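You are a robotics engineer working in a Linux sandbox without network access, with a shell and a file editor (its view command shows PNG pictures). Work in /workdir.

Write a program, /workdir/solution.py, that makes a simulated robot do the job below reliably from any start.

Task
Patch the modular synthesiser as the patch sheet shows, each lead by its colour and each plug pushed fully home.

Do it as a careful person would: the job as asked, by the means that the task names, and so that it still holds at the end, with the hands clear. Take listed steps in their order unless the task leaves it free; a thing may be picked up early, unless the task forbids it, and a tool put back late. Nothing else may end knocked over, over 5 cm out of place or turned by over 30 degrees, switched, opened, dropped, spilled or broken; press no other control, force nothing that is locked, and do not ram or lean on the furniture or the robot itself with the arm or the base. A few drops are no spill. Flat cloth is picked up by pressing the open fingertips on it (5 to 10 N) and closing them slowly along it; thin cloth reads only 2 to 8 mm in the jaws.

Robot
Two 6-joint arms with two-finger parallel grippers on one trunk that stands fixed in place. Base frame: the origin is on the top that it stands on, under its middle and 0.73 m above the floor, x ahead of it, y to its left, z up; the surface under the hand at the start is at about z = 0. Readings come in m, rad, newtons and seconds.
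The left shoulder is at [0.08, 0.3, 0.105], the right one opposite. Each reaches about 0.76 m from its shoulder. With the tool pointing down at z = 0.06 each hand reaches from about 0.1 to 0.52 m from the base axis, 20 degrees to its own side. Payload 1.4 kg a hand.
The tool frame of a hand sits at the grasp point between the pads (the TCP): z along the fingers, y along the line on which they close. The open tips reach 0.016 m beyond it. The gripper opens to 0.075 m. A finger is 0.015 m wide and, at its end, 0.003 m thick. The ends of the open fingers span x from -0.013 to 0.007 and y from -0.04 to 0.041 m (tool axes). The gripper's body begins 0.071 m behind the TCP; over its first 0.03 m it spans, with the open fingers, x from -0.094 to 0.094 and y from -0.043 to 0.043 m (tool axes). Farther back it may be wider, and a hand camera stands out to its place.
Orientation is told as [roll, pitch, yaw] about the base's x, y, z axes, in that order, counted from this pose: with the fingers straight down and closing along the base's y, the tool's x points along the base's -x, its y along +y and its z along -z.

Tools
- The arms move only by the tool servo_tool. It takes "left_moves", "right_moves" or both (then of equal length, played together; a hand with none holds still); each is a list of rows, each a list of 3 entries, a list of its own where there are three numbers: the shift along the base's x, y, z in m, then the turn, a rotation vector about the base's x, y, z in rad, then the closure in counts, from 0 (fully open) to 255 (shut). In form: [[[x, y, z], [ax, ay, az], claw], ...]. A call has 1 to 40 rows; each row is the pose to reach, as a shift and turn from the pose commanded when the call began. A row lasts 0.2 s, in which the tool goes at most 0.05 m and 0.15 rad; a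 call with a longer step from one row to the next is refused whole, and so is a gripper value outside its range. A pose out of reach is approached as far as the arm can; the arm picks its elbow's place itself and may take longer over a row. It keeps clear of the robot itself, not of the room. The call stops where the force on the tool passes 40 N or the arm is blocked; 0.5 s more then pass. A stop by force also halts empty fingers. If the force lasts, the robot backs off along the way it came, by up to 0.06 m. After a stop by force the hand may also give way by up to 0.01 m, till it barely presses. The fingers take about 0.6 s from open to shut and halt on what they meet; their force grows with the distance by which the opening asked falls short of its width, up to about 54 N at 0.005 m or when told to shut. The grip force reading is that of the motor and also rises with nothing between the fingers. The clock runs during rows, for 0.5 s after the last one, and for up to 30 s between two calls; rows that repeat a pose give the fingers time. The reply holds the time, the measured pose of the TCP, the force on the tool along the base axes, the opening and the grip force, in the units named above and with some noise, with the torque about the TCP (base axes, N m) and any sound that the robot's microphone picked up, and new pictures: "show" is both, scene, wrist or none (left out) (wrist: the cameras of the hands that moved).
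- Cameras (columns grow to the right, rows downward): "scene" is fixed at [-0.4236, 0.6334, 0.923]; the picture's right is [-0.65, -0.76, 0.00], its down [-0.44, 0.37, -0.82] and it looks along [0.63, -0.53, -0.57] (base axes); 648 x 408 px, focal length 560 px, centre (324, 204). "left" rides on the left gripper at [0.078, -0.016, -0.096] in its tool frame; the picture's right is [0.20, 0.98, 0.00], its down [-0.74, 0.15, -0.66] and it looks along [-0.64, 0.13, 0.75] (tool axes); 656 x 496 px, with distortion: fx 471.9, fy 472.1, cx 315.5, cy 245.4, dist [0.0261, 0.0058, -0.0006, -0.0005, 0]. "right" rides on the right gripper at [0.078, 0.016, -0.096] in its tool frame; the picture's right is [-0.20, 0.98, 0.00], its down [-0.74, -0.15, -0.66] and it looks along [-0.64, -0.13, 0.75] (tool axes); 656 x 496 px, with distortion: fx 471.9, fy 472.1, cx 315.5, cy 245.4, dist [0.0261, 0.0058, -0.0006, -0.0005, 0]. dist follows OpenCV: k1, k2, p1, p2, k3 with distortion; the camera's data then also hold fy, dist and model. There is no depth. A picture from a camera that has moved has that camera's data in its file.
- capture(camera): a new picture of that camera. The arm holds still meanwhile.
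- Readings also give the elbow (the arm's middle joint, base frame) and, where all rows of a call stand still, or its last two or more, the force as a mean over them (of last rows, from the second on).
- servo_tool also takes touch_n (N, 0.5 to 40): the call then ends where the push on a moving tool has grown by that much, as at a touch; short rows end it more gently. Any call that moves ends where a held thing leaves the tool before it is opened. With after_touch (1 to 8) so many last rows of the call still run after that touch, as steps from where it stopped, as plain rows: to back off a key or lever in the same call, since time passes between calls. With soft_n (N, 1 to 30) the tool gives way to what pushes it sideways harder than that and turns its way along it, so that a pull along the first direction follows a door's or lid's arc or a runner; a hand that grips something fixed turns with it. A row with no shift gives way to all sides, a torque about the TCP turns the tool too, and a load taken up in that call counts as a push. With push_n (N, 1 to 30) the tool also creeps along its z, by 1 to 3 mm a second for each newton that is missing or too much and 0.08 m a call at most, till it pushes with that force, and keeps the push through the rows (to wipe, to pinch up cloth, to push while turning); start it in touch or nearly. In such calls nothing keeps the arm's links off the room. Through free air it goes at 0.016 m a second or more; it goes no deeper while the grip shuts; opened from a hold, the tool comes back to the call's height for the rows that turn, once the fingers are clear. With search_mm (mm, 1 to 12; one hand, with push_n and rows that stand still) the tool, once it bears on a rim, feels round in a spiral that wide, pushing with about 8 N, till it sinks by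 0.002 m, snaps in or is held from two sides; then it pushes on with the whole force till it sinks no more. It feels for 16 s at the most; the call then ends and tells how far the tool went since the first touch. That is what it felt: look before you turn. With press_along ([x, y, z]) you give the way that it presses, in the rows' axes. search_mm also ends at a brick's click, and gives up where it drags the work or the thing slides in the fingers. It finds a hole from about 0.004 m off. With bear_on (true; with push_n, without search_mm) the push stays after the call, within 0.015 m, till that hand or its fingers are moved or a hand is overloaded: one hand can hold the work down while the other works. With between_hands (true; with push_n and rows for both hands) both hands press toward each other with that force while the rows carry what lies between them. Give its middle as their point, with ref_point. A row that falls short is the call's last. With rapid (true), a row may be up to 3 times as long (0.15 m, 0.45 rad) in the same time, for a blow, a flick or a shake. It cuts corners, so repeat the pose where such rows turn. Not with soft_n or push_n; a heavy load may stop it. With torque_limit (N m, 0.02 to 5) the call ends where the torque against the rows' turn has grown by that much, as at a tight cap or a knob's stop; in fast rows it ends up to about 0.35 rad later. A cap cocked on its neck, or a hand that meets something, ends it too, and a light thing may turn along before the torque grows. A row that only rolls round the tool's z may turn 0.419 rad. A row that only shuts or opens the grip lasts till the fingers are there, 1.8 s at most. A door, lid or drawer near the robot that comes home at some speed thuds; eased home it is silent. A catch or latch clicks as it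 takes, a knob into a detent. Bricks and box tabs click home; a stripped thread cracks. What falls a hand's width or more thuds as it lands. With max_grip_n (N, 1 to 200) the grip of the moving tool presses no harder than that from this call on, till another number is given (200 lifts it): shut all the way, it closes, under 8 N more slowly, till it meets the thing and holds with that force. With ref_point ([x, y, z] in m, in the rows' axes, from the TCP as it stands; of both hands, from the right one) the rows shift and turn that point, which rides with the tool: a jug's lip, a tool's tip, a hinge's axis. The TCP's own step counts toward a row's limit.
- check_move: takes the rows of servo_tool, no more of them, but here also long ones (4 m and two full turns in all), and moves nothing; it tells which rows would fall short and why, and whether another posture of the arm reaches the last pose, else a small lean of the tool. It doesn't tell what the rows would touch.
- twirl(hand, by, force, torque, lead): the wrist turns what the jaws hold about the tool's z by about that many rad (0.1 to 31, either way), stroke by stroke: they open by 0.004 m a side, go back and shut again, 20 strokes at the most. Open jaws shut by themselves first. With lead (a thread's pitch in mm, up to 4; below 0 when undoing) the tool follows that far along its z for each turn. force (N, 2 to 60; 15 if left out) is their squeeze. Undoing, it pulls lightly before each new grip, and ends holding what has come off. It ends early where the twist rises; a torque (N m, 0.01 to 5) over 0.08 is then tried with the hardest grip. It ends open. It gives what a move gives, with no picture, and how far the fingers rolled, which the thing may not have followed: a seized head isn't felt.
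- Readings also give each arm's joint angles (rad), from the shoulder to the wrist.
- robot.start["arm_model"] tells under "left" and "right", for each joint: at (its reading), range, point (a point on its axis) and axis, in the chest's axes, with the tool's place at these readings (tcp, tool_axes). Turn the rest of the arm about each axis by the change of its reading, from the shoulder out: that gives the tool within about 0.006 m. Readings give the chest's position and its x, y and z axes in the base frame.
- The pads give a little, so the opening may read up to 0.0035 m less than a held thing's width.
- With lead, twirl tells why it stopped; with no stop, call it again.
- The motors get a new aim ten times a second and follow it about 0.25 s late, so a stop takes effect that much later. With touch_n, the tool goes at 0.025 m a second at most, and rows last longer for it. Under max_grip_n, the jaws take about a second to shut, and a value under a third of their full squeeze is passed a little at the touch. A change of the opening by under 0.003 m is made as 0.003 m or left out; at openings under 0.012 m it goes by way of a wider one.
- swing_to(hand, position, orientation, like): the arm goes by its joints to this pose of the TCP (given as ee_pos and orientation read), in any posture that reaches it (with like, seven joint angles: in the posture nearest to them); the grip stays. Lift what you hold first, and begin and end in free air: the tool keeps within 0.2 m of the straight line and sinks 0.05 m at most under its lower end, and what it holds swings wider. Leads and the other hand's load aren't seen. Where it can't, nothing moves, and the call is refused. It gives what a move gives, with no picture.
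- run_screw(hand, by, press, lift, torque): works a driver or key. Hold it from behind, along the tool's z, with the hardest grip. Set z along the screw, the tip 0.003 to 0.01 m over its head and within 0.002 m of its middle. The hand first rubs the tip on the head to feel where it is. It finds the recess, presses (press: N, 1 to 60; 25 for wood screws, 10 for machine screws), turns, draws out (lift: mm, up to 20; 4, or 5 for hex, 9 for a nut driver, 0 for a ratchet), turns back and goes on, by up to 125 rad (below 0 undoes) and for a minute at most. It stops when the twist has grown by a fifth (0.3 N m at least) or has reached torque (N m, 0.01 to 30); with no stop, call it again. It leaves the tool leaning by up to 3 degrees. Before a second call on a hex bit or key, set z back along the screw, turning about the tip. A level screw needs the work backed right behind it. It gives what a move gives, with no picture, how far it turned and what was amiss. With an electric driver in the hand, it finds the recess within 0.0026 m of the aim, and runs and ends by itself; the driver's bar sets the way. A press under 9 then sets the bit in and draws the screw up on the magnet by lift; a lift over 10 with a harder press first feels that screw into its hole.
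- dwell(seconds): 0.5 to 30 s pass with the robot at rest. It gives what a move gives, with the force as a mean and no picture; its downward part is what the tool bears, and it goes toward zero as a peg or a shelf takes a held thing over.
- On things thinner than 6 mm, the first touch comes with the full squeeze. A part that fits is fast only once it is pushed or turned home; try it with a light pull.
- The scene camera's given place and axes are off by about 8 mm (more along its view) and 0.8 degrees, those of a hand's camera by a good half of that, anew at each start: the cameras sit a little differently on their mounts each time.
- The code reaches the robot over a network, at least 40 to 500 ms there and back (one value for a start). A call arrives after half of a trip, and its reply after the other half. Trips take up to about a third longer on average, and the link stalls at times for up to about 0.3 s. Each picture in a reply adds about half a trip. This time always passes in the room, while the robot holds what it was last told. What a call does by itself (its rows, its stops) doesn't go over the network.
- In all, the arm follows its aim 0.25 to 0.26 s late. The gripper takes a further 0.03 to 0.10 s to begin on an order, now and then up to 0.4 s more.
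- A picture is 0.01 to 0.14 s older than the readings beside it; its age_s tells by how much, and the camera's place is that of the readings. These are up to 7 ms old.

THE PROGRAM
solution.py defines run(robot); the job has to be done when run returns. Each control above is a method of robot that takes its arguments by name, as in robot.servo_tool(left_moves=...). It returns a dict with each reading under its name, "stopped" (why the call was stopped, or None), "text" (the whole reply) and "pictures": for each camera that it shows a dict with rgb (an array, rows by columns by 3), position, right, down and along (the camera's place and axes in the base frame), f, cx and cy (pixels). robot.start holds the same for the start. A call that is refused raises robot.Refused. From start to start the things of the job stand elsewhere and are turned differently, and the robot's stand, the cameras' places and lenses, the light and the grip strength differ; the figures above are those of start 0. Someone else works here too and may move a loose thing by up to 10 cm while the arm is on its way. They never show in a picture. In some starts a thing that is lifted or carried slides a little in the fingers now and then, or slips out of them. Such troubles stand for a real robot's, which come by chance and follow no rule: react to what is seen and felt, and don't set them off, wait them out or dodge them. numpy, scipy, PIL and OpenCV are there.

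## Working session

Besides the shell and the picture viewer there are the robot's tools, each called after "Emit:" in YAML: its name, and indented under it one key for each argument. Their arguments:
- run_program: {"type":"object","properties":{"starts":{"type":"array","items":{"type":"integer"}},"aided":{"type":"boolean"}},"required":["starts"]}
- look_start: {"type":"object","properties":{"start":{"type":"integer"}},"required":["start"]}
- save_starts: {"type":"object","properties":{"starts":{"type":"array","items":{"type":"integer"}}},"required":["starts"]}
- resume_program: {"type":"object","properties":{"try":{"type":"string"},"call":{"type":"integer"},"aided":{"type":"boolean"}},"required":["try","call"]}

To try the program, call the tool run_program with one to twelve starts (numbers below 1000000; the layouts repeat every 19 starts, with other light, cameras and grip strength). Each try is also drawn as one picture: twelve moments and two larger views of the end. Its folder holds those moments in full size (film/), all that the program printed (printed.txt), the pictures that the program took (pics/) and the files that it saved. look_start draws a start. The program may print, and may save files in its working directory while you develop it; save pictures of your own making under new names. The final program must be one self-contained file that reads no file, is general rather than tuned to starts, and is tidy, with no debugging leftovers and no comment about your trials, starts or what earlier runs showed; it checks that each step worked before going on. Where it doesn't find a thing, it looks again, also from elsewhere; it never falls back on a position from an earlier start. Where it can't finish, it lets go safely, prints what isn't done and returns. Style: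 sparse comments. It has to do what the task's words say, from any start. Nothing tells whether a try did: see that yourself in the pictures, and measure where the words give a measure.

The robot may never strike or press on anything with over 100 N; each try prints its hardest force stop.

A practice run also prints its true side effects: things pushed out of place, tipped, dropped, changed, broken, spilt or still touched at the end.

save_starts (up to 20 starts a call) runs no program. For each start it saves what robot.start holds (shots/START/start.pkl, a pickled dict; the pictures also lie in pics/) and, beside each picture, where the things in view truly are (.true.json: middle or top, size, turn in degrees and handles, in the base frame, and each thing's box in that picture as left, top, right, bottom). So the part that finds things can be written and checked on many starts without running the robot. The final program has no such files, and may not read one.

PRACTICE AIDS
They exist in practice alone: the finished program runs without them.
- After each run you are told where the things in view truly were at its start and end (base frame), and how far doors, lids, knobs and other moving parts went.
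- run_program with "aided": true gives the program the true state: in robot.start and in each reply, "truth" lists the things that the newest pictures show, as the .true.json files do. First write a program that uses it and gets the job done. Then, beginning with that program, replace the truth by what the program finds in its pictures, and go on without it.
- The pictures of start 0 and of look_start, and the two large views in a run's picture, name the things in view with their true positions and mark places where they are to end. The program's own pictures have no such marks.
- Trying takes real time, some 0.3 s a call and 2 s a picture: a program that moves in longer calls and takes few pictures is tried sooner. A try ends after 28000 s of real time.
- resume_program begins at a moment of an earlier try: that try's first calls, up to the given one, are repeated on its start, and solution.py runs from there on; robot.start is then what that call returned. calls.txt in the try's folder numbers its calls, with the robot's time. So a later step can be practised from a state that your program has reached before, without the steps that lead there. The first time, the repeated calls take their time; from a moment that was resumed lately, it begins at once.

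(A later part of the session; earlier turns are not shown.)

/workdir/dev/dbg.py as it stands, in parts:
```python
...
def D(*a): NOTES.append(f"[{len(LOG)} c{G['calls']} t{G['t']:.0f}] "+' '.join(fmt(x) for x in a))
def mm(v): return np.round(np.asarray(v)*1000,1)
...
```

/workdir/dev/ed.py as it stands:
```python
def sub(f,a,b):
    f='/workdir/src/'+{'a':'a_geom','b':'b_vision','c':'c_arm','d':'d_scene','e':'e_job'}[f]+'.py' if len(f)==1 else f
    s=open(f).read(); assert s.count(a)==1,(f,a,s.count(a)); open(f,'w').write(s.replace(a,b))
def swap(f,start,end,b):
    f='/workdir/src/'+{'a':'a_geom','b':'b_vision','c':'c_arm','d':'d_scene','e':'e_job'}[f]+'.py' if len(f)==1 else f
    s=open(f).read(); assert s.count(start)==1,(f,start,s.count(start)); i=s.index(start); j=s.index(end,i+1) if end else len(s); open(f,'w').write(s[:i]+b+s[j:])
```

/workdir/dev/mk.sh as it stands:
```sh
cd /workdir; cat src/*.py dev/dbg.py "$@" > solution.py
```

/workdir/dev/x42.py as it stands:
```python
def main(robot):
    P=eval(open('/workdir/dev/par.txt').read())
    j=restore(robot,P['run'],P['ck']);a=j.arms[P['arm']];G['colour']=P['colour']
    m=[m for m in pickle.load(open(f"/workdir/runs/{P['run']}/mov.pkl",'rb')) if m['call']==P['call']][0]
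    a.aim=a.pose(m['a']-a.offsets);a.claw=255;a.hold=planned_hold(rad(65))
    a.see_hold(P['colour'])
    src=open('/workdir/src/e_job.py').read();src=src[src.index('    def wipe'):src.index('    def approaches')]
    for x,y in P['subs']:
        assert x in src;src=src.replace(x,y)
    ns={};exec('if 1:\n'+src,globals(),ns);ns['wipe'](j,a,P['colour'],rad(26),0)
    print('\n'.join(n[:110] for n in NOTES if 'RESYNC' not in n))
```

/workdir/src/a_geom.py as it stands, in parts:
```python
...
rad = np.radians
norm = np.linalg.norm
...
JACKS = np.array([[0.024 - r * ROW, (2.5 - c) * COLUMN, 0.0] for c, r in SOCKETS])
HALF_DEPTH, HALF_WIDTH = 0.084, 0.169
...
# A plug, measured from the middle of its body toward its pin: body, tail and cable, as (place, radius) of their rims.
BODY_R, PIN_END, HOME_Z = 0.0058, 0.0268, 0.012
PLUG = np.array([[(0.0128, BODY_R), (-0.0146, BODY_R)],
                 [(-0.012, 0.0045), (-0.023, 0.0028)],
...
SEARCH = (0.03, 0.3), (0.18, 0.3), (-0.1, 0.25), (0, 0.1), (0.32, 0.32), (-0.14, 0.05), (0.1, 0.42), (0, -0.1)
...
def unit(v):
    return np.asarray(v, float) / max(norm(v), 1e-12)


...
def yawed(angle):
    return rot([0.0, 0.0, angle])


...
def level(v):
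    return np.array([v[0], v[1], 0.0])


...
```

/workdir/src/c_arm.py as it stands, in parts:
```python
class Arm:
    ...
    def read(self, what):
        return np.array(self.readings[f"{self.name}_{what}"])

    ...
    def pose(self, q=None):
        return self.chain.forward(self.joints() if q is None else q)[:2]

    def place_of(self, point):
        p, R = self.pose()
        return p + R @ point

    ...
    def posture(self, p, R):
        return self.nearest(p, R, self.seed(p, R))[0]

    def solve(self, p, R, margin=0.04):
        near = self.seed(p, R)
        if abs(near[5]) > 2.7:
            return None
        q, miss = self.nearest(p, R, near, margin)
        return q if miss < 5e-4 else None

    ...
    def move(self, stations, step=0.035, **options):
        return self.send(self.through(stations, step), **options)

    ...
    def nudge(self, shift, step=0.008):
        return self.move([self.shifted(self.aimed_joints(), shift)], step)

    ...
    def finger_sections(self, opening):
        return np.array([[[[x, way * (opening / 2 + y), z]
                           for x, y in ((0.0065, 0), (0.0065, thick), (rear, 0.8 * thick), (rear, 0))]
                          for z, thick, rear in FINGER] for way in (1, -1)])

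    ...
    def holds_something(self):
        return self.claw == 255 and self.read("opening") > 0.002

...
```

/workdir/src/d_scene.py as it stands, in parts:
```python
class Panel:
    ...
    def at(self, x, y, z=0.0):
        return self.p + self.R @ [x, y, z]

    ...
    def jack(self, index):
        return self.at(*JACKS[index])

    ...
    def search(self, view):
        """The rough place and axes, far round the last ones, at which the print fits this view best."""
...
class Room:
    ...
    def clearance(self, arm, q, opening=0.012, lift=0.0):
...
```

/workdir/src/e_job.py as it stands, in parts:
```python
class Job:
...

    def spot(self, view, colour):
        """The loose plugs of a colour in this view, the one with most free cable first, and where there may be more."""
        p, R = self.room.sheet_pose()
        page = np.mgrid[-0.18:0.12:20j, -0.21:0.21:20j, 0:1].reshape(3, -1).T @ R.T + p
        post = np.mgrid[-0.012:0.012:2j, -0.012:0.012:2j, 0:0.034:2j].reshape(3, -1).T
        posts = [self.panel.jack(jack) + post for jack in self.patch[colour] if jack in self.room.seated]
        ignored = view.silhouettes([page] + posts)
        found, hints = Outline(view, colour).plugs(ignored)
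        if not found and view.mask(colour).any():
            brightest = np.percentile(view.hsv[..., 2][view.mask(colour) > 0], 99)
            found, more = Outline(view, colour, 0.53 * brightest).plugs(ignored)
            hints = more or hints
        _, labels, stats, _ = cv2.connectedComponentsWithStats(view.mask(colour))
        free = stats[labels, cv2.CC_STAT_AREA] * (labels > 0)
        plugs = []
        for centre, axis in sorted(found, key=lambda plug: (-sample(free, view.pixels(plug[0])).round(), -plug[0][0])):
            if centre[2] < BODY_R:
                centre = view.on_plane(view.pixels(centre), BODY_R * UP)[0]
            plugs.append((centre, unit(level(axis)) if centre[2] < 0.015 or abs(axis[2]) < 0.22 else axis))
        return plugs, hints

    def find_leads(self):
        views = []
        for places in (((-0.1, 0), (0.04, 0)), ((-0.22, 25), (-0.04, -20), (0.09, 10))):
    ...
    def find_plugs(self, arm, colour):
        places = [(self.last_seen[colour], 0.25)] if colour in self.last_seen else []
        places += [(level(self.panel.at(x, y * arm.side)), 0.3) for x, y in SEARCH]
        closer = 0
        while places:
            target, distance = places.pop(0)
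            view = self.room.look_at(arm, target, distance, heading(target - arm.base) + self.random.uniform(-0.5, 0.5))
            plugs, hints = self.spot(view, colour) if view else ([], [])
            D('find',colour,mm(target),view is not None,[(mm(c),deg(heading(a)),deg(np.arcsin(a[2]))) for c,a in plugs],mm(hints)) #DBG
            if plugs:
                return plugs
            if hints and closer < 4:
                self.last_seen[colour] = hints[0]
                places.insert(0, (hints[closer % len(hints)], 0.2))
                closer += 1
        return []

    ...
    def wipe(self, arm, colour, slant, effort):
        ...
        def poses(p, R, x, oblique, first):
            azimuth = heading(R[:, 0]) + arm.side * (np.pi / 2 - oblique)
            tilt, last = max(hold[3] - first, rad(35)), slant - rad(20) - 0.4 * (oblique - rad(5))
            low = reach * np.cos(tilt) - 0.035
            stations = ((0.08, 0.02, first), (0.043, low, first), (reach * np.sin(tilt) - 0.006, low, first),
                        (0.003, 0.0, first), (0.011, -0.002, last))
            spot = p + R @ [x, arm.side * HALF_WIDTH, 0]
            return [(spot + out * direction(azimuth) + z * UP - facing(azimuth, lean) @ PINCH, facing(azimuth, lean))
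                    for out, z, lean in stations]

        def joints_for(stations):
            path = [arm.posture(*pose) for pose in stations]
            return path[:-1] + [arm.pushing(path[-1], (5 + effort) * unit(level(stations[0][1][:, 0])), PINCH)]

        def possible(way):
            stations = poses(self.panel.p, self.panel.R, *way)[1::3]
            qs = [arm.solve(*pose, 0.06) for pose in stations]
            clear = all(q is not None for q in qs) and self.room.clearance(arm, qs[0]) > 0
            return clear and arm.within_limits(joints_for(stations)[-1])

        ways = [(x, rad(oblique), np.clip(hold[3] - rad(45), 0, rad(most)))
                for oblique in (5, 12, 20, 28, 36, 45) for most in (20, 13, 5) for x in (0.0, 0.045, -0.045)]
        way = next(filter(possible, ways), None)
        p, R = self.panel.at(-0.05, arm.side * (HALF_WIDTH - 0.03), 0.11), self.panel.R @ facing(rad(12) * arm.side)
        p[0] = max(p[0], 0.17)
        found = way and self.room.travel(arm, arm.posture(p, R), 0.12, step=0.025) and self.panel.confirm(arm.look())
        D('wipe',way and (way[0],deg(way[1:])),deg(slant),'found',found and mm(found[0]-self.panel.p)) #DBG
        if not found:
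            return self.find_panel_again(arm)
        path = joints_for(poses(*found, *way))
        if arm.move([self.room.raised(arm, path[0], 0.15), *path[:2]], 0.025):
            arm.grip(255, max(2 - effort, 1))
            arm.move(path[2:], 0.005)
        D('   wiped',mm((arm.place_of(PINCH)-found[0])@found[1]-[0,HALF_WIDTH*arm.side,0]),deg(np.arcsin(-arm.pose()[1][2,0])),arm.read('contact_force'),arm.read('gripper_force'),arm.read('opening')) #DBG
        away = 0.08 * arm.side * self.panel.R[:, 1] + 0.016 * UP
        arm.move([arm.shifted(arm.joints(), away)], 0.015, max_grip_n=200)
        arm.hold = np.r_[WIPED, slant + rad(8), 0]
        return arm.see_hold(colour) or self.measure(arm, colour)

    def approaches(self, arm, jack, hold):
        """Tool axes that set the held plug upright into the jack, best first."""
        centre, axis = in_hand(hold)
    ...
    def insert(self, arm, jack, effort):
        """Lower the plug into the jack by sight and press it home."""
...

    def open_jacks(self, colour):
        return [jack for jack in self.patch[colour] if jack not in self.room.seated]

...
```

View /workdir/pics/z.png

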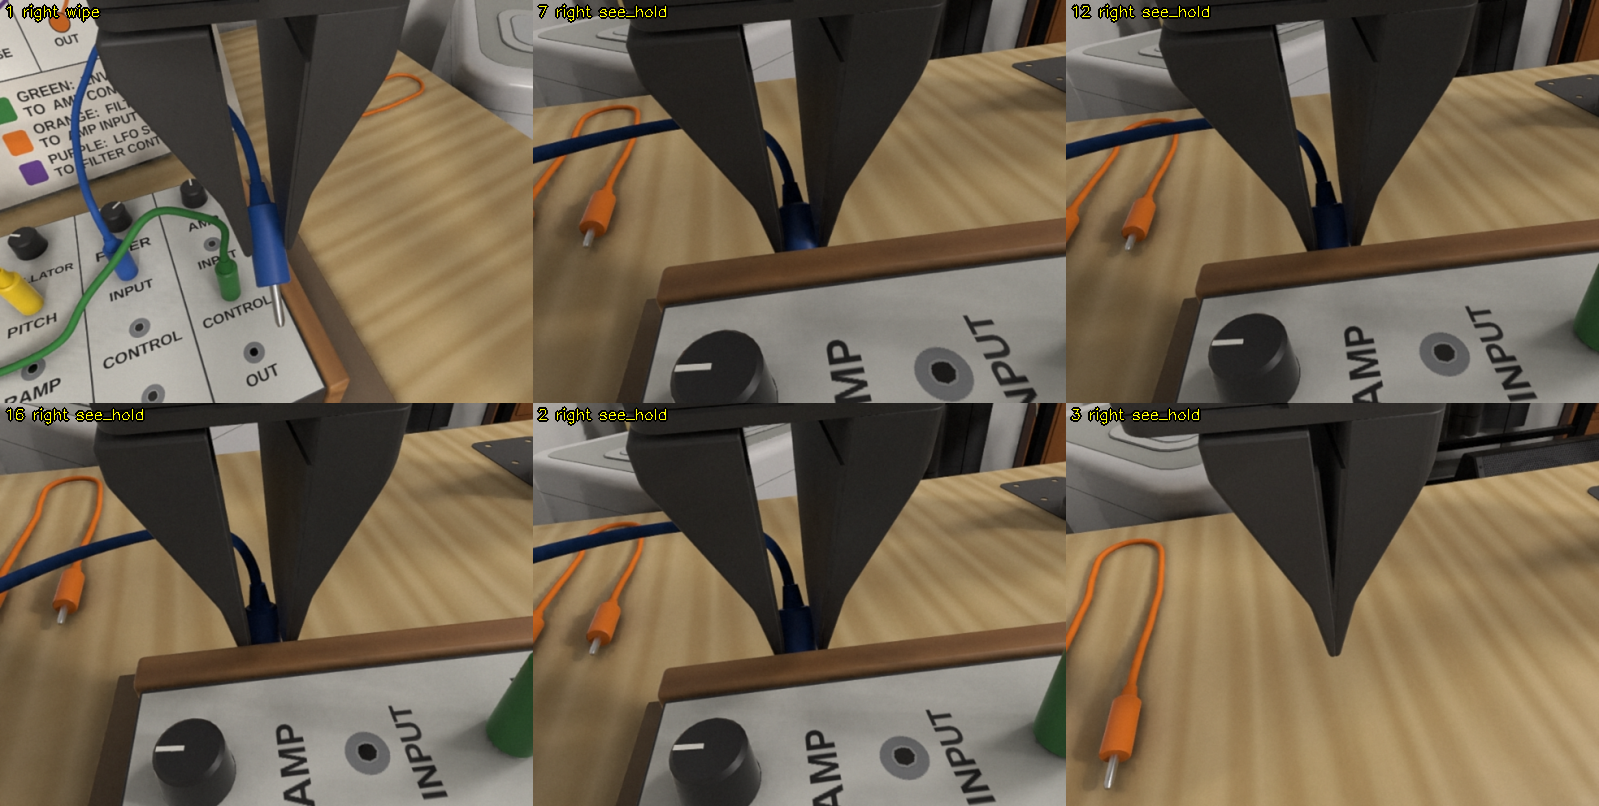

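```bash
cd /workdir && cat > dev/par.txt <<'E'
dict(run='041_start113',ck=655,call=667,arm=1,colour='blue',subs=[('(5 + effort) * unit','0 * unit')])
E
sh dev/mk.sh dev/x42.py
```

```text
(no output)
```

Emit:
resume_program:
  try: "041_start113"
  call: 667
  aided: true

```text
start 113: the program ran to its end; ended at 1279 s after 8 calls; force stops 0; side effects: synth blue lead a is still touched; synth blue lead is still touched; picture: runs/048_start113/film.png
truly, at the start (base frame, m): red patch lead middle [0.512, 0.414, 0.003]; yellow patch lead middle [0.657, -0.363, 0.003]; yellow patch plug middle [0.61, -0.278, 0.006], turned -154.0 degrees; yellow patch plug middle [0.648, -0.259, 0.006], turned -154.0 degrees; blue patch lead middle [0.515, -0.385, 0.003]; blue patch plug middle [0.517, -0.282, 0.006], turned 167.0 degrees; blue patch plug middle [0.558, -0.292, 0.006], turned 167.0 degrees; green patch lead middle [0.453, 0.395, 0.003]; green patch plug middle [0.429, 0.296, 0.006], turned 178.0 degrees; green patch plug middle [0.471, 0.294, 0.006], turned 178.0 degrees; orange patch lead middle [0.453, -0.345, 0.003]; orange patch plug middle [0.429, -0.245, 0.006], turned -178.0 degrees; orange patch plug middle [0.471, -0.244, 0.006], turned -178.0 degrees; purple patch lead middle [0.58, 0.408, 0.003]; cooler swing button middle [0.377, -0.619, 0.03], slid to -0.0 (shut 0.0, open 0.001); modular synthesiser middle [0.3, 0.027, 0.037], turned -94.0 degrees
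truly, at the end (base frame, m): red patch lead middle [0.364, 0.08, 0.094]; red patch plug middle [0.323, 0.053, 0.063], turned 98.0 degrees; yellow patch lead middle [0.353, 0.05, 0.091]; blue patch lead middle [0.361, -0.16, 0.093]; blue patch plug middle [0.325, -0.233, 0.053], turned -80.0 degrees; green patch lead middle [0.291, 0.0, 0.088]; orange patch lead middle [0.453, -0.345, 0.003]; orange patch plug middle [0.429, -0.245, 0.006], turned -178.0 degrees; orange patch plug middle [0.471, -0.244, 0.006], turned -178.0 degrees; purple patch lead middle [0.58, 0.408, 0.003]; purple patch plug middle [0.606, 0.309, 0.006], turned -154.0 degrees; purple patch plug middle [0.643, 0.328, 0.006], turned -154.0 degrees; modular synthesiser middle [0.299, 0.028, 0.037], turned -94.0 degrees; brown work board middle [0.299, 0.028, 0.004], turned -94.0 degrees; patch sheet middle [0.557, 0.02, 0.133], turned -88.0 degrees; cooler swing button middle [0.377, -0.619, 0.03], slid to -0.0 (shut 0.0, open 0.001)
truly, parts that move: cooler swing button slides from 0 (shut) to 1 (open) mm: -0 at the start, -0 to -0 on the way, -0 at the end
[1 c656 t0] hold [ 1.3 -0.6 18.1] [57.8  0.1] 38.9 [1. 1. 1. 0. 0.] 0.0107 true 60.5
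[2 c658 t1267] wipe (0.045, array([ 5. , 12.8])) 26 found [-2.3  0.7 -2.5]
[2 c661 t1276]    wiped [ 43.9 -17.5  -5.3] 8.2 [3.8 1.8 0.1] 5.0 0.0116
[3 c663 t1278] hold [-0.5 -0.6 19.3] [44.4 -0.1] 38.1 [1. 1. 1. 0. 0.] 0.0108 true 45.5
```

```bash
cd /workdir && cat > dev/t79.py <<'E'
import re,sys,glob,numpy as np
rows=[]
for f in sorted(sum((glob.glob(f'/workdir/runs/{p}*/notes.txt') for p in sys.argv[1:]),[])):
    if 'start100' in f and '/041' in f: continue
    N=open(f).read().split('\n')
    for i,n in enumerate(N):
        m=re.search(r'\] wipe \((\S+), array\(\[(.*?)\]\)\) (\S+) found \[',n)
        if m:
            w=[x for x in N[i+1:i+5] if 'wiped' in x]
            if not w: continue
            k=re.search(r'wiped \[(.*?)\] (\S+) \[(.*?)\]',w[0]);p=np.array(k[1].split(),float);F=np.array(k[3].split(),float)
            d=any('left the tool' in x for x in N[i+1:i+4])
            h=[x for x in N[i+1:i+6] if '] hold' in x]
            s=float(re.search(r'hold \[.*?\] \[(.*?)\]',h[0])[1].split()[0]) if h else np.nan
            ob=float(m[2].split(',')[0])
            rows.append((np.sign(p[1]),float(m[1]),ob,float(m[3]),p[0]-1000*float(m[1]),abs(p[1]),p[2],float(k[2]),d,s,F[1]*np.sign(p[1])))
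R=np.array(rows)
np.set_printoptions(precision=1,suppress=True,linewidth=160)
for side in(1,-1):
  for ob in (5,12,20,28,36,45):
    A=R[(R[:,0]==side)&(R[:,2]==ob)]
    if not len(A): continue
    ok=A[A[:,8]==0];dr=A[A[:,8]==1]
    print(side,ob,len(ok),len(dr),'ok dx,y,z,lean,F',ok[:,[4,5,6,7,10]].mean(0),ok[:,[4,5,6,7,10]].std(0),'slant-aim',np.nanmean(ok[:,9]-ok[:,3]).round(1),np.nanstd(ok[:,9]-ok[:,3]).round(1),'drop',dr[:,4:8].mean(0) if len(dr) else '')
ok=R[(R[:,8]==0)&(R[:,2]==5)&~np.isnan(R[:,9])]
for a in range(2,18,2):
    B=ok[(ok[:,5]>=a)&(ok[:,5]<a+2)]
    if len(B): print(a,len(B),'slant-lean',(B[:,9]-B[:,7]).mean().round(1),(B[:,9]-B[:,7]).std().round(1),'lean',B[:,7].mean().round(1),'F',B[:,10].mean().round(1))
print(R[R[:,8]==1][:,:8])
E
python3 dev/t79.py 036 037 040 041
```

```text
1 5 149 12 ok dx,y,z,lean,F [-1.5  9.4 -3.5  6.   2.3] [1.3 0.8 1.6 0.4 1.3] slant-aim 4.5 6.0 drop [ 1.6 11.2 -3.5  6.8]
1 12 44 8 ok dx,y,z,lean,F [-0.1 10.1 -3.3  3.4  1.9] [2.2 0.8 1.3 0.3 0.9] slant-aim 5.9 13.6 drop [ 3.1 12.7 -2.7  4.4]
1 20 12 0 ok dx,y,z,lean,F [-2.7 10.8 -4.9  0.3  1.6] [2.5 0.3 1.2 0.2 1.3] slant-aim 2.6 5.3 drop 
-1 5 137 25 ok dx,y,z,lean,F [-1.1  9.1 -3.4  6.   1.8] [1.3 1.  1.3 0.5 1.2] slant-aim 5.7 5.2 drop [ 2.9 12.3 -3.3  7. ]
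-1 12 51 4 ok dx,y,z,lean,F [-1.6 10.1 -3.8  3.4  2.1] [1.6 1.8 1.2 0.5 1.8] slant-aim 6.0 7.1 drop [ 0.3 11.4 -3.6  3.9]
-1 20 18 3 ok dx,y,z,lean,F [-2.2 10.7 -4.3  0.3  1.4] [1.9 1.1 1.1 0.4 1.1] slant-aim 3.4 6.3 drop [-1.  13.  -5.2  0.7]
6 15 slant-lean 25.1 6.5 lean 5.6 F 2.6
8 222 slant-lean 24.9 5.1 lean 5.9 F 2.0
10 45 slant-lean 25.9 7.1 lean 6.3 F 2.1
12 4 slant-lean 29.8 9.8 lean 7.0 F 3.1
[[ 1.   0.  12.  26.   1.  10.  -3.   3.9]
 [ 1.   0.  12.  26.   2.5 14.1 -2.9  4.3]
 [-1.   0.  12.  26.   1.8 14.2 -2.9  5. ]
 [ 1.   0.   5.  26.  -2.2  9.6 -3.2  6.5]
 [-1.   0.  20.  26.  -3.7 12.7 -5.1  0.3]
 [-1.   0.  20.  26.  -2.7 11.8 -5.3  0.4]
 [ 1.   0.  12.  26.   4.9  8.  -1.   4.3]
 [-1.   0.   5.  26.   4.3 13.1 -4.7  7.2]
 [-1.   0.   5.  26.   3.  13.1 -3.8  7. ]
 [ 1.   0.   5.  26.   2.8 12.5 -4.2  7. ]
 [ 1.   0.   5.  26.   3.4 11.4 -5.   6.3]
 [ 1.   0.   5.  26.   4.9 12.1 -3.3  6.5]
 [ 1.   0.   5.  26.  -1.3  9.1 -3.6  5.7]
 [ 1.   0.   5.  26.  -0.8  9.3 -4.   6.1]
 [-1.   0.  12.  26.   0.9  9.1 -3.4  3. ]
 [-1.   0.   5.  26.   1.3 11.8 -2.1  6.7]
 [ 1.   0.   5.  26.   1.  13.7 -1.4  7.3]
 [-1.   0.   5.  26.   0.9 13.1 -4.6  6.3]
 [-1.   0.   5.  26.   3.5 12.4 -1.2  6.9]
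 [-1.   0.   5.  26.   4.3 11.9 -1.9  6.8]
 [-1.   0.   5.  26.   1.7 13.4 -1.2  7.1]
 [-1.   0.   5.  26.  -1.3 10.4 -4.7  2.3]
 [-1.   0.   5.  26.   1.9 11.7 -0.7  6.6]
 [ 1.   0.  12.  26.   2.4 14.5 -4.2  4.4]
 [ 1.   0.  12.  26.   2.5 14.1 -2.8  4.2]
 [ 1.   0.  12.  26.   3.4 13.7 -1.4  4.2]
 [-1.   0.   5.  26.   2.3 11.9 -6.1  6.7]
 [ 1.   0.   5.  26.   3.7 12.7 -0.4  6.9]
 [-1.   0.  12.  26.   1.1 14.2 -4.8  4.7]
 [-1.   0.   5.  26.   0.4  9.4 -3.1  6. ]
 [-1.   0.   5.  26.   6.3 12.3 -3.9  7. ]
 [-1.   0.   5.  26.   4.3 13.4 -2.5  8.5]
 [ 1.   0.   5.  26.   4.3 10.5 -6.3  6.6]
 [ 1.   0.   5.  26.   1.5 12.  -3.5  9.3]
 [ 1.   0.   5.  26.  -3.3  8.5 -2.9  5.8]
 [-1.   0.   5.  26.   1.1 13.8 -2.3  9.1]
 [-1.   0.   5.  26.   3.7 14.2 -3.2  7.1]
 [ 1.   0.   5.  26.   5.  13.1 -3.8  7.1]
 [-1.   0.  12.  26.  -2.4  8.3 -3.3  3.1]
 [-1.   0.   5.  26.   4.  12.7 -5.8  6.7]
 [-1.   0.   5.  26.   3.5 13.  -3.4  7. ]
 [-1.   0.   5.  26.   4.2 12.7 -4.9  8.7]
 [-1.   0.   5.  26.   2.5 12.5 -3.9  7.4]
 [-1.   0.   5.  26.   2.8  8.8 -2.1  8.6]
 [-1.   0.   5.  26.   1.6 13.1 -4.4  7.7]
 [-1.   0.   5.  26.   6.2 12.4 -2.8  9.6]
 [-1.   0.   5.  26.   1.3 12.  -2.9  5.2]
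 [-1.   0.   5.  26.   4.9 13.  -1.6  7.1]
 [-1.   0.   5.  26.   4.3 12.2 -3.5  6.6]
 [-1.   0.  20.  26.   3.3 14.6 -5.2  1.5]
 [ 1.   0.  12.  26.   3.4 13.7 -2.5  5.1]
 [ 1.   0.  12.  26.   4.7 13.8 -3.5  5.1]]
```

```bash
cd /workdir && cp -r src /tmp/src_046 && python3 - <<'E'
import sys;sys.path.insert(0,'dev')
from ed import *
swap('e','        def joints_for(stations):','        ways = [(x, rad(oblique)','''        def possible(way):
            qs = [arm.solve(*pose, 0.06) for pose in poses(self.panel.p, self.panel.R, *way)[1::3]]
            return all(q is not None for q in qs) and self.room.clearance(arm, qs[0]) > 0

''')
sub('e','''        path = joints_for(poses(*found, *way))
''','''        path = [arm.posture(*pose) for pose in poses(*found, *way)]
''')
sub('e','''            arm.move(path[2:], 0.005)
''','''            arm.move(path[2:], 0.005)
            # The fingertips stop just short of the cheek, which would drag them apart.
            for _ in range(4):
                corners = [arm.place_of(corner) for corner in arm.finger_sections(2 * BODY_R)[:, 0, 1]]
                gap = abs((corners - found[0]) @ found[1][:, 1]).min() - HALF_WIDTH + 0.001 * effort
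                D('   gap',mm(gap)) #DBG
                if gap > 0.001 and arm.holds_something():
                    arm.nudge(gap * unit(level(arm.pose()[1][:, 0])), 0.004)
''')
sub('e','slant - rad(20) - 0.4 * (oblique - rad(5))','slant - rad(22) - 0.4 * (oblique - rad(5))')
E
cat > dev/par.txt <<'E'
dict(run='041_start113',ck=655,call=667,arm=1,colour='blue',subs=[])
E
sh dev/mk.sh dev/x42.py
```

```text
(no output)
```

Emit:
resume_program:
  try: "041_start113"
  call: 667
  aided: true

```text
start 113: the program ran to its end; ended at 1282 s after 10 calls; force stops 0; side effects: synth blue lead a is still touched; synth blue lead is still touched; picture: runs/049_start113/film.png
truly, at the start (base frame, m): red patch lead middle [0.512, 0.414, 0.003]; yellow patch lead middle [0.657, -0.363, 0.003]; yellow patch plug middle [0.61, -0.278, 0.006], turned -154.0 degrees; yellow patch plug middle [0.648, -0.259, 0.006], turned -154.0 degrees; blue patch lead middle [0.515, -0.385, 0.003]; blue patch plug middle [0.517, -0.282, 0.006], turned 167.0 degrees; blue patch plug middle [0.558, -0.292, 0.006], turned 167.0 degrees; green patch lead middle [0.453, 0.395, 0.003]; green patch plug middle [0.429, 0.296, 0.006], turned 178.0 degrees; green patch plug middle [0.471, 0.294, 0.006], turned 178.0 degrees; orange patch lead middle [0.453, -0.345, 0.003]; orange patch plug middle [0.429, -0.245, 0.006], turned -178.0 degrees; orange patch plug middle [0.471, -0.244, 0.006], turned -178.0 degrees; purple patch lead middle [0.58, 0.408, 0.003]; cooler swing button middle [0.377, -0.619, 0.03], slid to -0.0 (shut 0.0, open 0.001); modular synthesiser middle [0.3, 0.027, 0.037], turned -94.0 degrees
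truly, at the end (base frame, m): red patch lead middle [0.364, 0.08, 0.094]; red patch plug middle [0.323, 0.053, 0.063], turned 98.0 degrees; yellow patch lead middle [0.353, 0.05, 0.091]; blue patch lead middle [0.361, -0.157, 0.09]; blue patch plug middle [0.323, -0.228, 0.051], turned -78.0 degrees; green patch lead middle [0.291, 0.0, 0.088]; orange patch lead middle [0.453, -0.345, 0.003]; orange patch plug middle [0.429, -0.245, 0.006], turned -178.0 degrees; orange patch plug middle [0.471, -0.244, 0.006], turned -178.0 degrees; purple patch lead middle [0.58, 0.408, 0.003]; purple patch plug middle [0.606, 0.309, 0.006], turned -154.0 degrees; purple patch plug middle [0.643, 0.328, 0.006], turned -154.0 degrees; modular synthesiser middle [0.299, 0.028, 0.037], turned -94.0 degrees; brown work board middle [0.299, 0.028, 0.004], turned -94.0 degrees; patch sheet middle [0.557, 0.02, 0.133], turned -88.0 degrees; cooler swing button middle [0.377, -0.619, 0.03], slid to -0.0 (shut 0.0, open 0.001)
truly, parts that move: cooler swing button slides from 0 (shut) to 1 (open) mm: -0 at the start, -0 to -0 on the way, -0 at the end
[1 c656 t0] hold [ 1.2 -0.6 18.3] [58.   0.1] 38.9 [1. 1. 1. 0. 0.] 0.0107 true 60.5
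[2 c658 t1268] wipe (0.045, array([ 5., 13.])) 26 found [-2.2  0.7 -2.5]
[2 c661 t1277]    gap 9.9
[2 c662 t1278]    gap 5.3
[2 c663 t1280]    gap -0.6
[2 c663 t1280]    gap -0.6
[2 c663 t1280]    wiped [41.6 -8.9 -4.2] 6.9 [-1.7 -5.3 -1.5] 5.0 0.0118
[3 c665 t1282] hold [-3.7 -0.7 21.9] [32.8  0.6] 36 [1. 1. 1. 0. 0.] 0.0107 true 31.0
```

```bash
cd /workdir && python3 - <<'E'
import sys;sys.path.insert(0,'dev')
from ed import *
s=open('src/e_job.py').read()
if 'gap > 0.001 and' in s:
    sub('e','if gap > 0.001 and arm.holds_something():','if gap > 0.0013 and arm.holds_something():')
    sub('e','arm.nudge(gap * unit(level','arm.nudge(0.8 * gap * unit(level')
E
sed -n '/def wipe/,/def approaches/p' src/e_job.py
cat > dev/t80.py <<'E'
import re,sys,glob,numpy as np,collections
exec(open('/workdir/src/a_geom.py').read())
Dd=collections.defaultdict(list)
for f in sorted(sum((glob.glob(f'/workdir/runs/{p}*/notes.txt') for p in sys.argv[1:]),[])):
    N=open(f).read().split('\n');seat={};cur=None
    for n in N:
        m=re.search(r'\] panel \[(.*?)\] (\S+)',n)
        if m: P=np.array(m[1].split(),float)/1000;yaw=rad(float(m[2]))
        m=re.search(r'refind \[(.*?)\]',n)
        if m: P=P+np.array(m[1].split(),float)/1000
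        m=re.search(r'\] insert (\w+) (\d+)',n)
        if m: cur=m[1],int(m[2])
        if 'snap' in n and cur: seat[cur[0]]=cur[1]
        m=re.search(r'\] find (\w+) \[.*?\] True \[\(array\(\[(.*?)\]\)',n)
        if m and m[1] in seat:
            c=np.array(m[2].split(','),float)/1000
            Dd[m[1]].append((round(norm((c-P-yawed(yaw)@JACKS[seat[m[1]]])[:2]),3),f.split('/')[-2]))
for c,v in Dd.items(): print(c,len(v),np.median([x[0] for x in v]),[(float(a),b[4:]) for a,b in sorted(v)[-5:]])
E
python3 dev/t80.py 036 037 040 041
```

```text
    def wipe(self, arm, colour, slant, effort):
        """Swing the lightly held plug toward the fingers' line by stroking its pin against the synthesiser's cheek."""
        hold = arm.hold
        centre, axis = in_hand(hold)
        reach = (centre - PINCH) @ axis + PIN_END
        if reach > PIN_END + 0.013:
            # Held by its very end, it would fall.
            D('too far back') #DBG
            return False

        def poses(p, R, x, oblique, first):
            azimuth = heading(R[:, 0]) + arm.side * (np.pi / 2 - oblique)
            tilt, last = max(hold[3] - first, rad(35)), slant - rad(22) - 0.4 * (oblique - rad(5))
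            low = reach * np.cos(tilt) - 0.035
            stations = ((0.08, 0.02, first), (0.043, low, first), (reach * np.sin(tilt) - 0.006, low, first),
                        (0.003, 0.0, first), (0.011, -0.002, last))
            spot = p + R @ [x, arm.side * HALF_WIDTH, 0]
            return [(spot + out * direction(azimuth) + z * UP - facing(azimuth, lean) @ PINCH, facing(azimuth, lean))
                    for out, z, lean in stations]

        def possible(way):
            qs = [arm.solve(*pose, 0.06) for pose in poses(self.panel.p, self.panel.R, *way)[1::3]]
            return all(q is not None for q in qs) and self.room.clearance(arm, qs[0]) > 0

        ways = [(x, rad(oblique), np.clip(hold[3] - rad(45), 0, rad(most)))
                for oblique in (5, 12, 20, 28, 36, 45) for most in (20, 13, 5) for x in (0.0, 0.045, -0.045)]
        way = next(filter(possible, ways), None)
        p, R = self.panel.at(-0.05, arm.side * (HALF_WIDTH - 0.03), 0.11), self.panel.R @ facing(rad(12) * arm.side)
        p[0] = max(p[0], 0.17)
        found = way and self.room.travel(arm, arm.posture(p, R), 0.12, step=0.025) and self.panel.confirm(arm.look())
        D('wipe',way and (way[0],deg(way[1:])),deg(slant),'found',found and mm(found[0]-self.panel.p)) #DBG
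        if not found:
            return self.find_panel_again(arm)
        path = [arm.posture(*pose) for pose in poses(*found, *way)]
        if arm.move([self.room.raised(arm, path[0], 0.15), *path[:2]], 0.025):
            arm.grip(255, max(2 - effort, 1))
            arm.move(path[2:], 0.005)
            # The fingertips stop just short of the cheek, which would drag them apart.
            for _ in range(4):
                corners = [arm.place_of(corner) for corner in arm.finger_sections(2 * BODY_R)[:, 0, 1]]
                gap = abs((corners - found[0]) @ found[1][:, 1]).min() - HALF_WIDTH + 0.001 * effort
                D('   gap',mm(gap)) #DBG
                if gap > 0.0013 and arm.holds_something():
                    arm.nudge(0.8 * gap * unit(level(arm.pose()[1][:, 0])), 0.004)
        D('   wiped',mm((arm.place_of(PINCH)-found[0])@found[1]-[0,HALF_WIDTH*arm.side,0]),deg(np.arcsin(-arm.pose()[1][2,0])),arm.read('contact_force'),arm.read('gripper_force'),arm.read('opening')) #DBG
        away = 0.08 * arm.side * self.panel.R[:, 1] + 0.016 * UP
        arm.move([arm.shifted(arm.joints(), away)], 0.015, max_grip_n=200)
        arm.hold = np.r_[WIPED, slant + rad(8), 0]
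        return arm.see_hold(colour) or self.measure(arm, colour)

    def approaches(self, arm, jack, hold):
red 38 0.139 [(0.21, 'start104'), (0.227, 'start99'), (0.233, 'start66'), (0.259, 'start63'), (0.373, 'start68')]
yellow 57 0.158 [(0.187, 'start95'), (0.188, 'start87'), (0.199, 'start78'), (0.218, 'start104'), (0.233, 'start61')]
green 64 0.137 [(0.27, 'start100'), (0.304, 'start100'), (0.322, 'start100'), (0.347, 'start100'), (0.43, 'start100')]
blue 70 0.164 [(0.252, 'start68'), (0.253, 'start65'), (0.259, 'start71'), (0.27, 'start95'), (0.273, 'start95')]
purple 39 0.23 [(0.239, 'start68'), (0.239, 'start81'), (0.239, 'start70'), (0.24, 'start78'), (0.241, 'start101')]
orange 58 0.17099999999999999 [(0.246, 'start96'), (0.248, 'start68'), (0.248, 'start103'), (0.249, 'start70'), (0.251, 'start101')]
```

```bash
cd /workdir && grep -n "find red\|insert red\|snap\|pop\|refind\|FAIL" runs/03*start68/notes.txt | head -20 | cut -c1-220
```

```text
runs/036_start68/notes.txt:21:[22 c49 t86] find red [457.4 353.7   5.8] True [(array([456.8, 354.5,   5.8]), np.float64(-93.8), np.float64(0.0)), (array([420.8, 353.2,   5.8]), np.float64(-92.0), np.float64(0.0))] []
runs/036_start68/notes.txt:29:[27 c68 t131] insert red 0 az 29.2 tip [ 9.9  0.3 39.1]
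runs/036_start68/notes.txt:39:[34 c84 t148] said  ['heard: snap']
runs/036_start68/notes.txt:43:[35 c89 t157] find red [250.  271.9   0. ] True [] [[341.  166.4   4.9]
runs/036_start68/notes.txt:45:[36 c91 t165] find red [341.  166.4   4.9] True [] [[307.8  16.9   5.8]
runs/036_start68/notes.txt:47:[37 c93 t172] find red [172.5 115.    5.8] True [(array([589. , 358.7,  33.5]), np.float64(135.4), np.float64(0.0)), (array([311.4, 290.5,   9.3]), np.float64(177.4), np.float64(0.0))] [[578
runs/036_start68/notes.txt:54:[41 c108 t209] refind [-0.3 -1.5 -0.9]
runs/036_start68/notes.txt:55:[41 c108 t209] FAIL real 293.1 cpu 43.82
runs/036_start68/notes.txt:57:[42 c110 t213] find red [309.3 286.7  11.1] True [(array([322.6, 264.6,   9.1]), np.float64(33.5), np.float64(0.0))] []
runs/036_start68/notes.txt:66:[47 c128 t258] insert red 5 az 29.8 tip [10.5  1.  46. ]
runs/036_start68/notes.txt:73:[51 c138 t269] said  ['heard: snap']
runs/036_start68/notes.txt:103:[68 c208 t447] refind [ 0.4 -0.3 -0.8]
runs/036_start68/notes.txt:104:[68 c208 t447] FAIL real 661.3 cpu 92.28
runs/036_start68/notes.txt:126:[80 c245 t525] said  ['heard: snap']
runs/036_start68/notes.txt:149:[87 c273 t568] refind [-0.4  0.  -0.7]
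runs/036_start68/notes.txt:150:[87 c273 t568] FAIL real 850.7 cpu 115
runs/036_start68/notes.txt:168:[98 c304 t626] said  ['heard: snap']
runs/036_start68/notes.txt:177:[101 c320 t661] refind [ 0.2  0.2 -1.1]
runs/036_start68/notes.txt:178:[101 c320 t661] FAIL real 1000 cpu 127.6
runs/036_start68/notes.txt:192:[109 c355 t747] refind [-0.3  1.5 -0.7]
```

```bash
cd /workdir && python3 - <<'E'
import sys;sys.path.insert(0,'dev')
from ed import *
if 'LEAD_REACH' not in open('src/a_geom.py').read():
    sub('a','''BODY_R, PIN_END, HOME_Z = 0.0058, 0.0268, 0.012
''','''BODY_R, PIN_END, HOME_Z, LEAD_REACH = 0.0058, 0.0268, 0.012, 0.295
''')
    sub('e','''    def spot(self, view, colour):
''','''    def in_reach(self, colour, point):
        """Whether the lead's loose end can lie there."""
        seated = [jack for jack in self.patch[colour] if jack in self.room.seated]
        return all(norm(level(point - self.panel.jack(jack))) < LEAD_REACH for jack in seated)

    def spot(self, view, colour):
''')
    sub('e','''        return plugs, hints

    def find_leads''','''        return [plug for plug in plugs if self.in_reach(colour, plug[0])], hints

    def find_leads''')
    sub('e','''        places += [(level(self.panel.at(x, y * arm.side)), 0.3) for x, y in SEARCH]
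''','''        round_about = [level(self.panel.at(x, y * arm.side)) for x, y in SEARCH]
        places += [(place, 0.3) for place in round_about if self.in_reach(colour, place)]
''')
    sub('e','''                return plugs
            if hints and closer < 4:
''','''                return plugs
            hints = [hint for hint in hints if self.in_reach(colour, hint)]
            if hints and closer < 4:
''')
    sub('e','''                        (0.003, 0.0, first), (0.011, -0.002, last))''','''                        (0.003, 0.0, first), (0.011, -0.002, last), (0.0, -0.002, last))''')
    sub('e','*way)[1::3]]','*way)[1::4]]')
    sub('e','arm.move(path[2:], 0.005)','arm.move(path[2:-1], 0.005)')
E
grep -n "in self.room.seated\]" src/e_job.py | cut -c1-150; grep -n "look_at(" src/*.py | cut -c1-170
```

```text
89:        seated = [jack for jack in self.patch[colour] if jack in self.room.seated]
97:        posts = [self.panel.jack(jack) + post for jack in self.patch[colour] if jack in self.room.seated]
353:        seated = [jack for jack in self.patch[colour] if jack in self.room.seated]
388:        fixed = [arm.side * JACKS[jack, 1] for jack in self.patch[colour] if jack in self.room.seated]
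612:        return [jack for jack in self.patch[colour] if jack not in self.room.seated]
648:        places = [self.panel.jack(jack) for jack in self.patch[colour] if jack in self.room.seated]
src/d_scene.py:284:    def look_at(self, arm, target, distance, azimuth, slope=rad(30)):
src/e_job.py:58:            view = self.room.look_at(arm, self.panel.at(x, y * arm.side), distance, -rad(15) * arm.side, rad(25))
src/e_job.py:72:                view = self.room.look_at(arm, p - 0.014 * R[:, 0], distance, rad(turn) * arm.side, rad(77))
src/e_job.py:119:                    view = self.room.look_at(arm, target, 0.28, rad(azimuth) * arm.side)
src/e_job.py:143:            view = self.room.look_at(arm, target, distance, heading(target - arm.base) + self.random.uniform(-0.5, 0.5))
src/e_job.py:273:        view = self.room.look_at(arm, target, 0.22, heading(target - arm.base), rad(15))
src/e_job.py:661:            view = self.room.look_at(arm, middle, 0.25, rad(azimuths[turn]) * arm.side, rad(42))
```

```bash
cd /workdir && python3 - <<'E'
import sys;sys.path.insert(0,'dev')
from ed import *
if 'def seated_jacks' not in open('src/e_job.py').read():
    sub('e','''        seated = [jack for jack in self.patch[colour] if jack in self.room.seated]
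        return all(norm(level(point - self.panel.jack(jack))) < LEAD_REACH for jack in seated)
''','''        return all(norm(level(point - self.panel.jack(jack))) < LEAD_REACH for jack in self.seated_jacks(colour))
''')
    sub('e','+ post for jack in self.patch[colour] if jack in self.room.seated]','+ post for jack in self.seated_jacks(colour)]')
    sub('e','seated = [jack for jack in self.patch[colour] if jack in self.room.seated]','seated = self.seated_jacks(colour)')
    sub('e','JACKS[jack, 1] for jack in self.patch[colour] if jack in self.room.seated]','JACKS[jack, 1] for jack in self.seated_jacks(colour)]')
    sub('e','[self.panel.jack(jack) for jack in self.patch[colour] if jack in self.room.seated]','[self.panel.jack(jack) for jack in self.seated_jacks(colour)]')
    sub('e','''    def open_jacks(self, colour):
''','''    def seated_jacks(self, colour):
        return [jack for jack in self.patch[colour] if jack in self.room.seated]

    def open_jacks(self, colour):
''')
E
sh dev/fin.sh && sh dev/mk.sh
```

```text
once: ['run']
undefined: set()
1797 lines; longest [(119, 1205), (119, 1412), (119, 1504), (120, 264), (120, 1191), (120, 1240)] over120 0
[]
```

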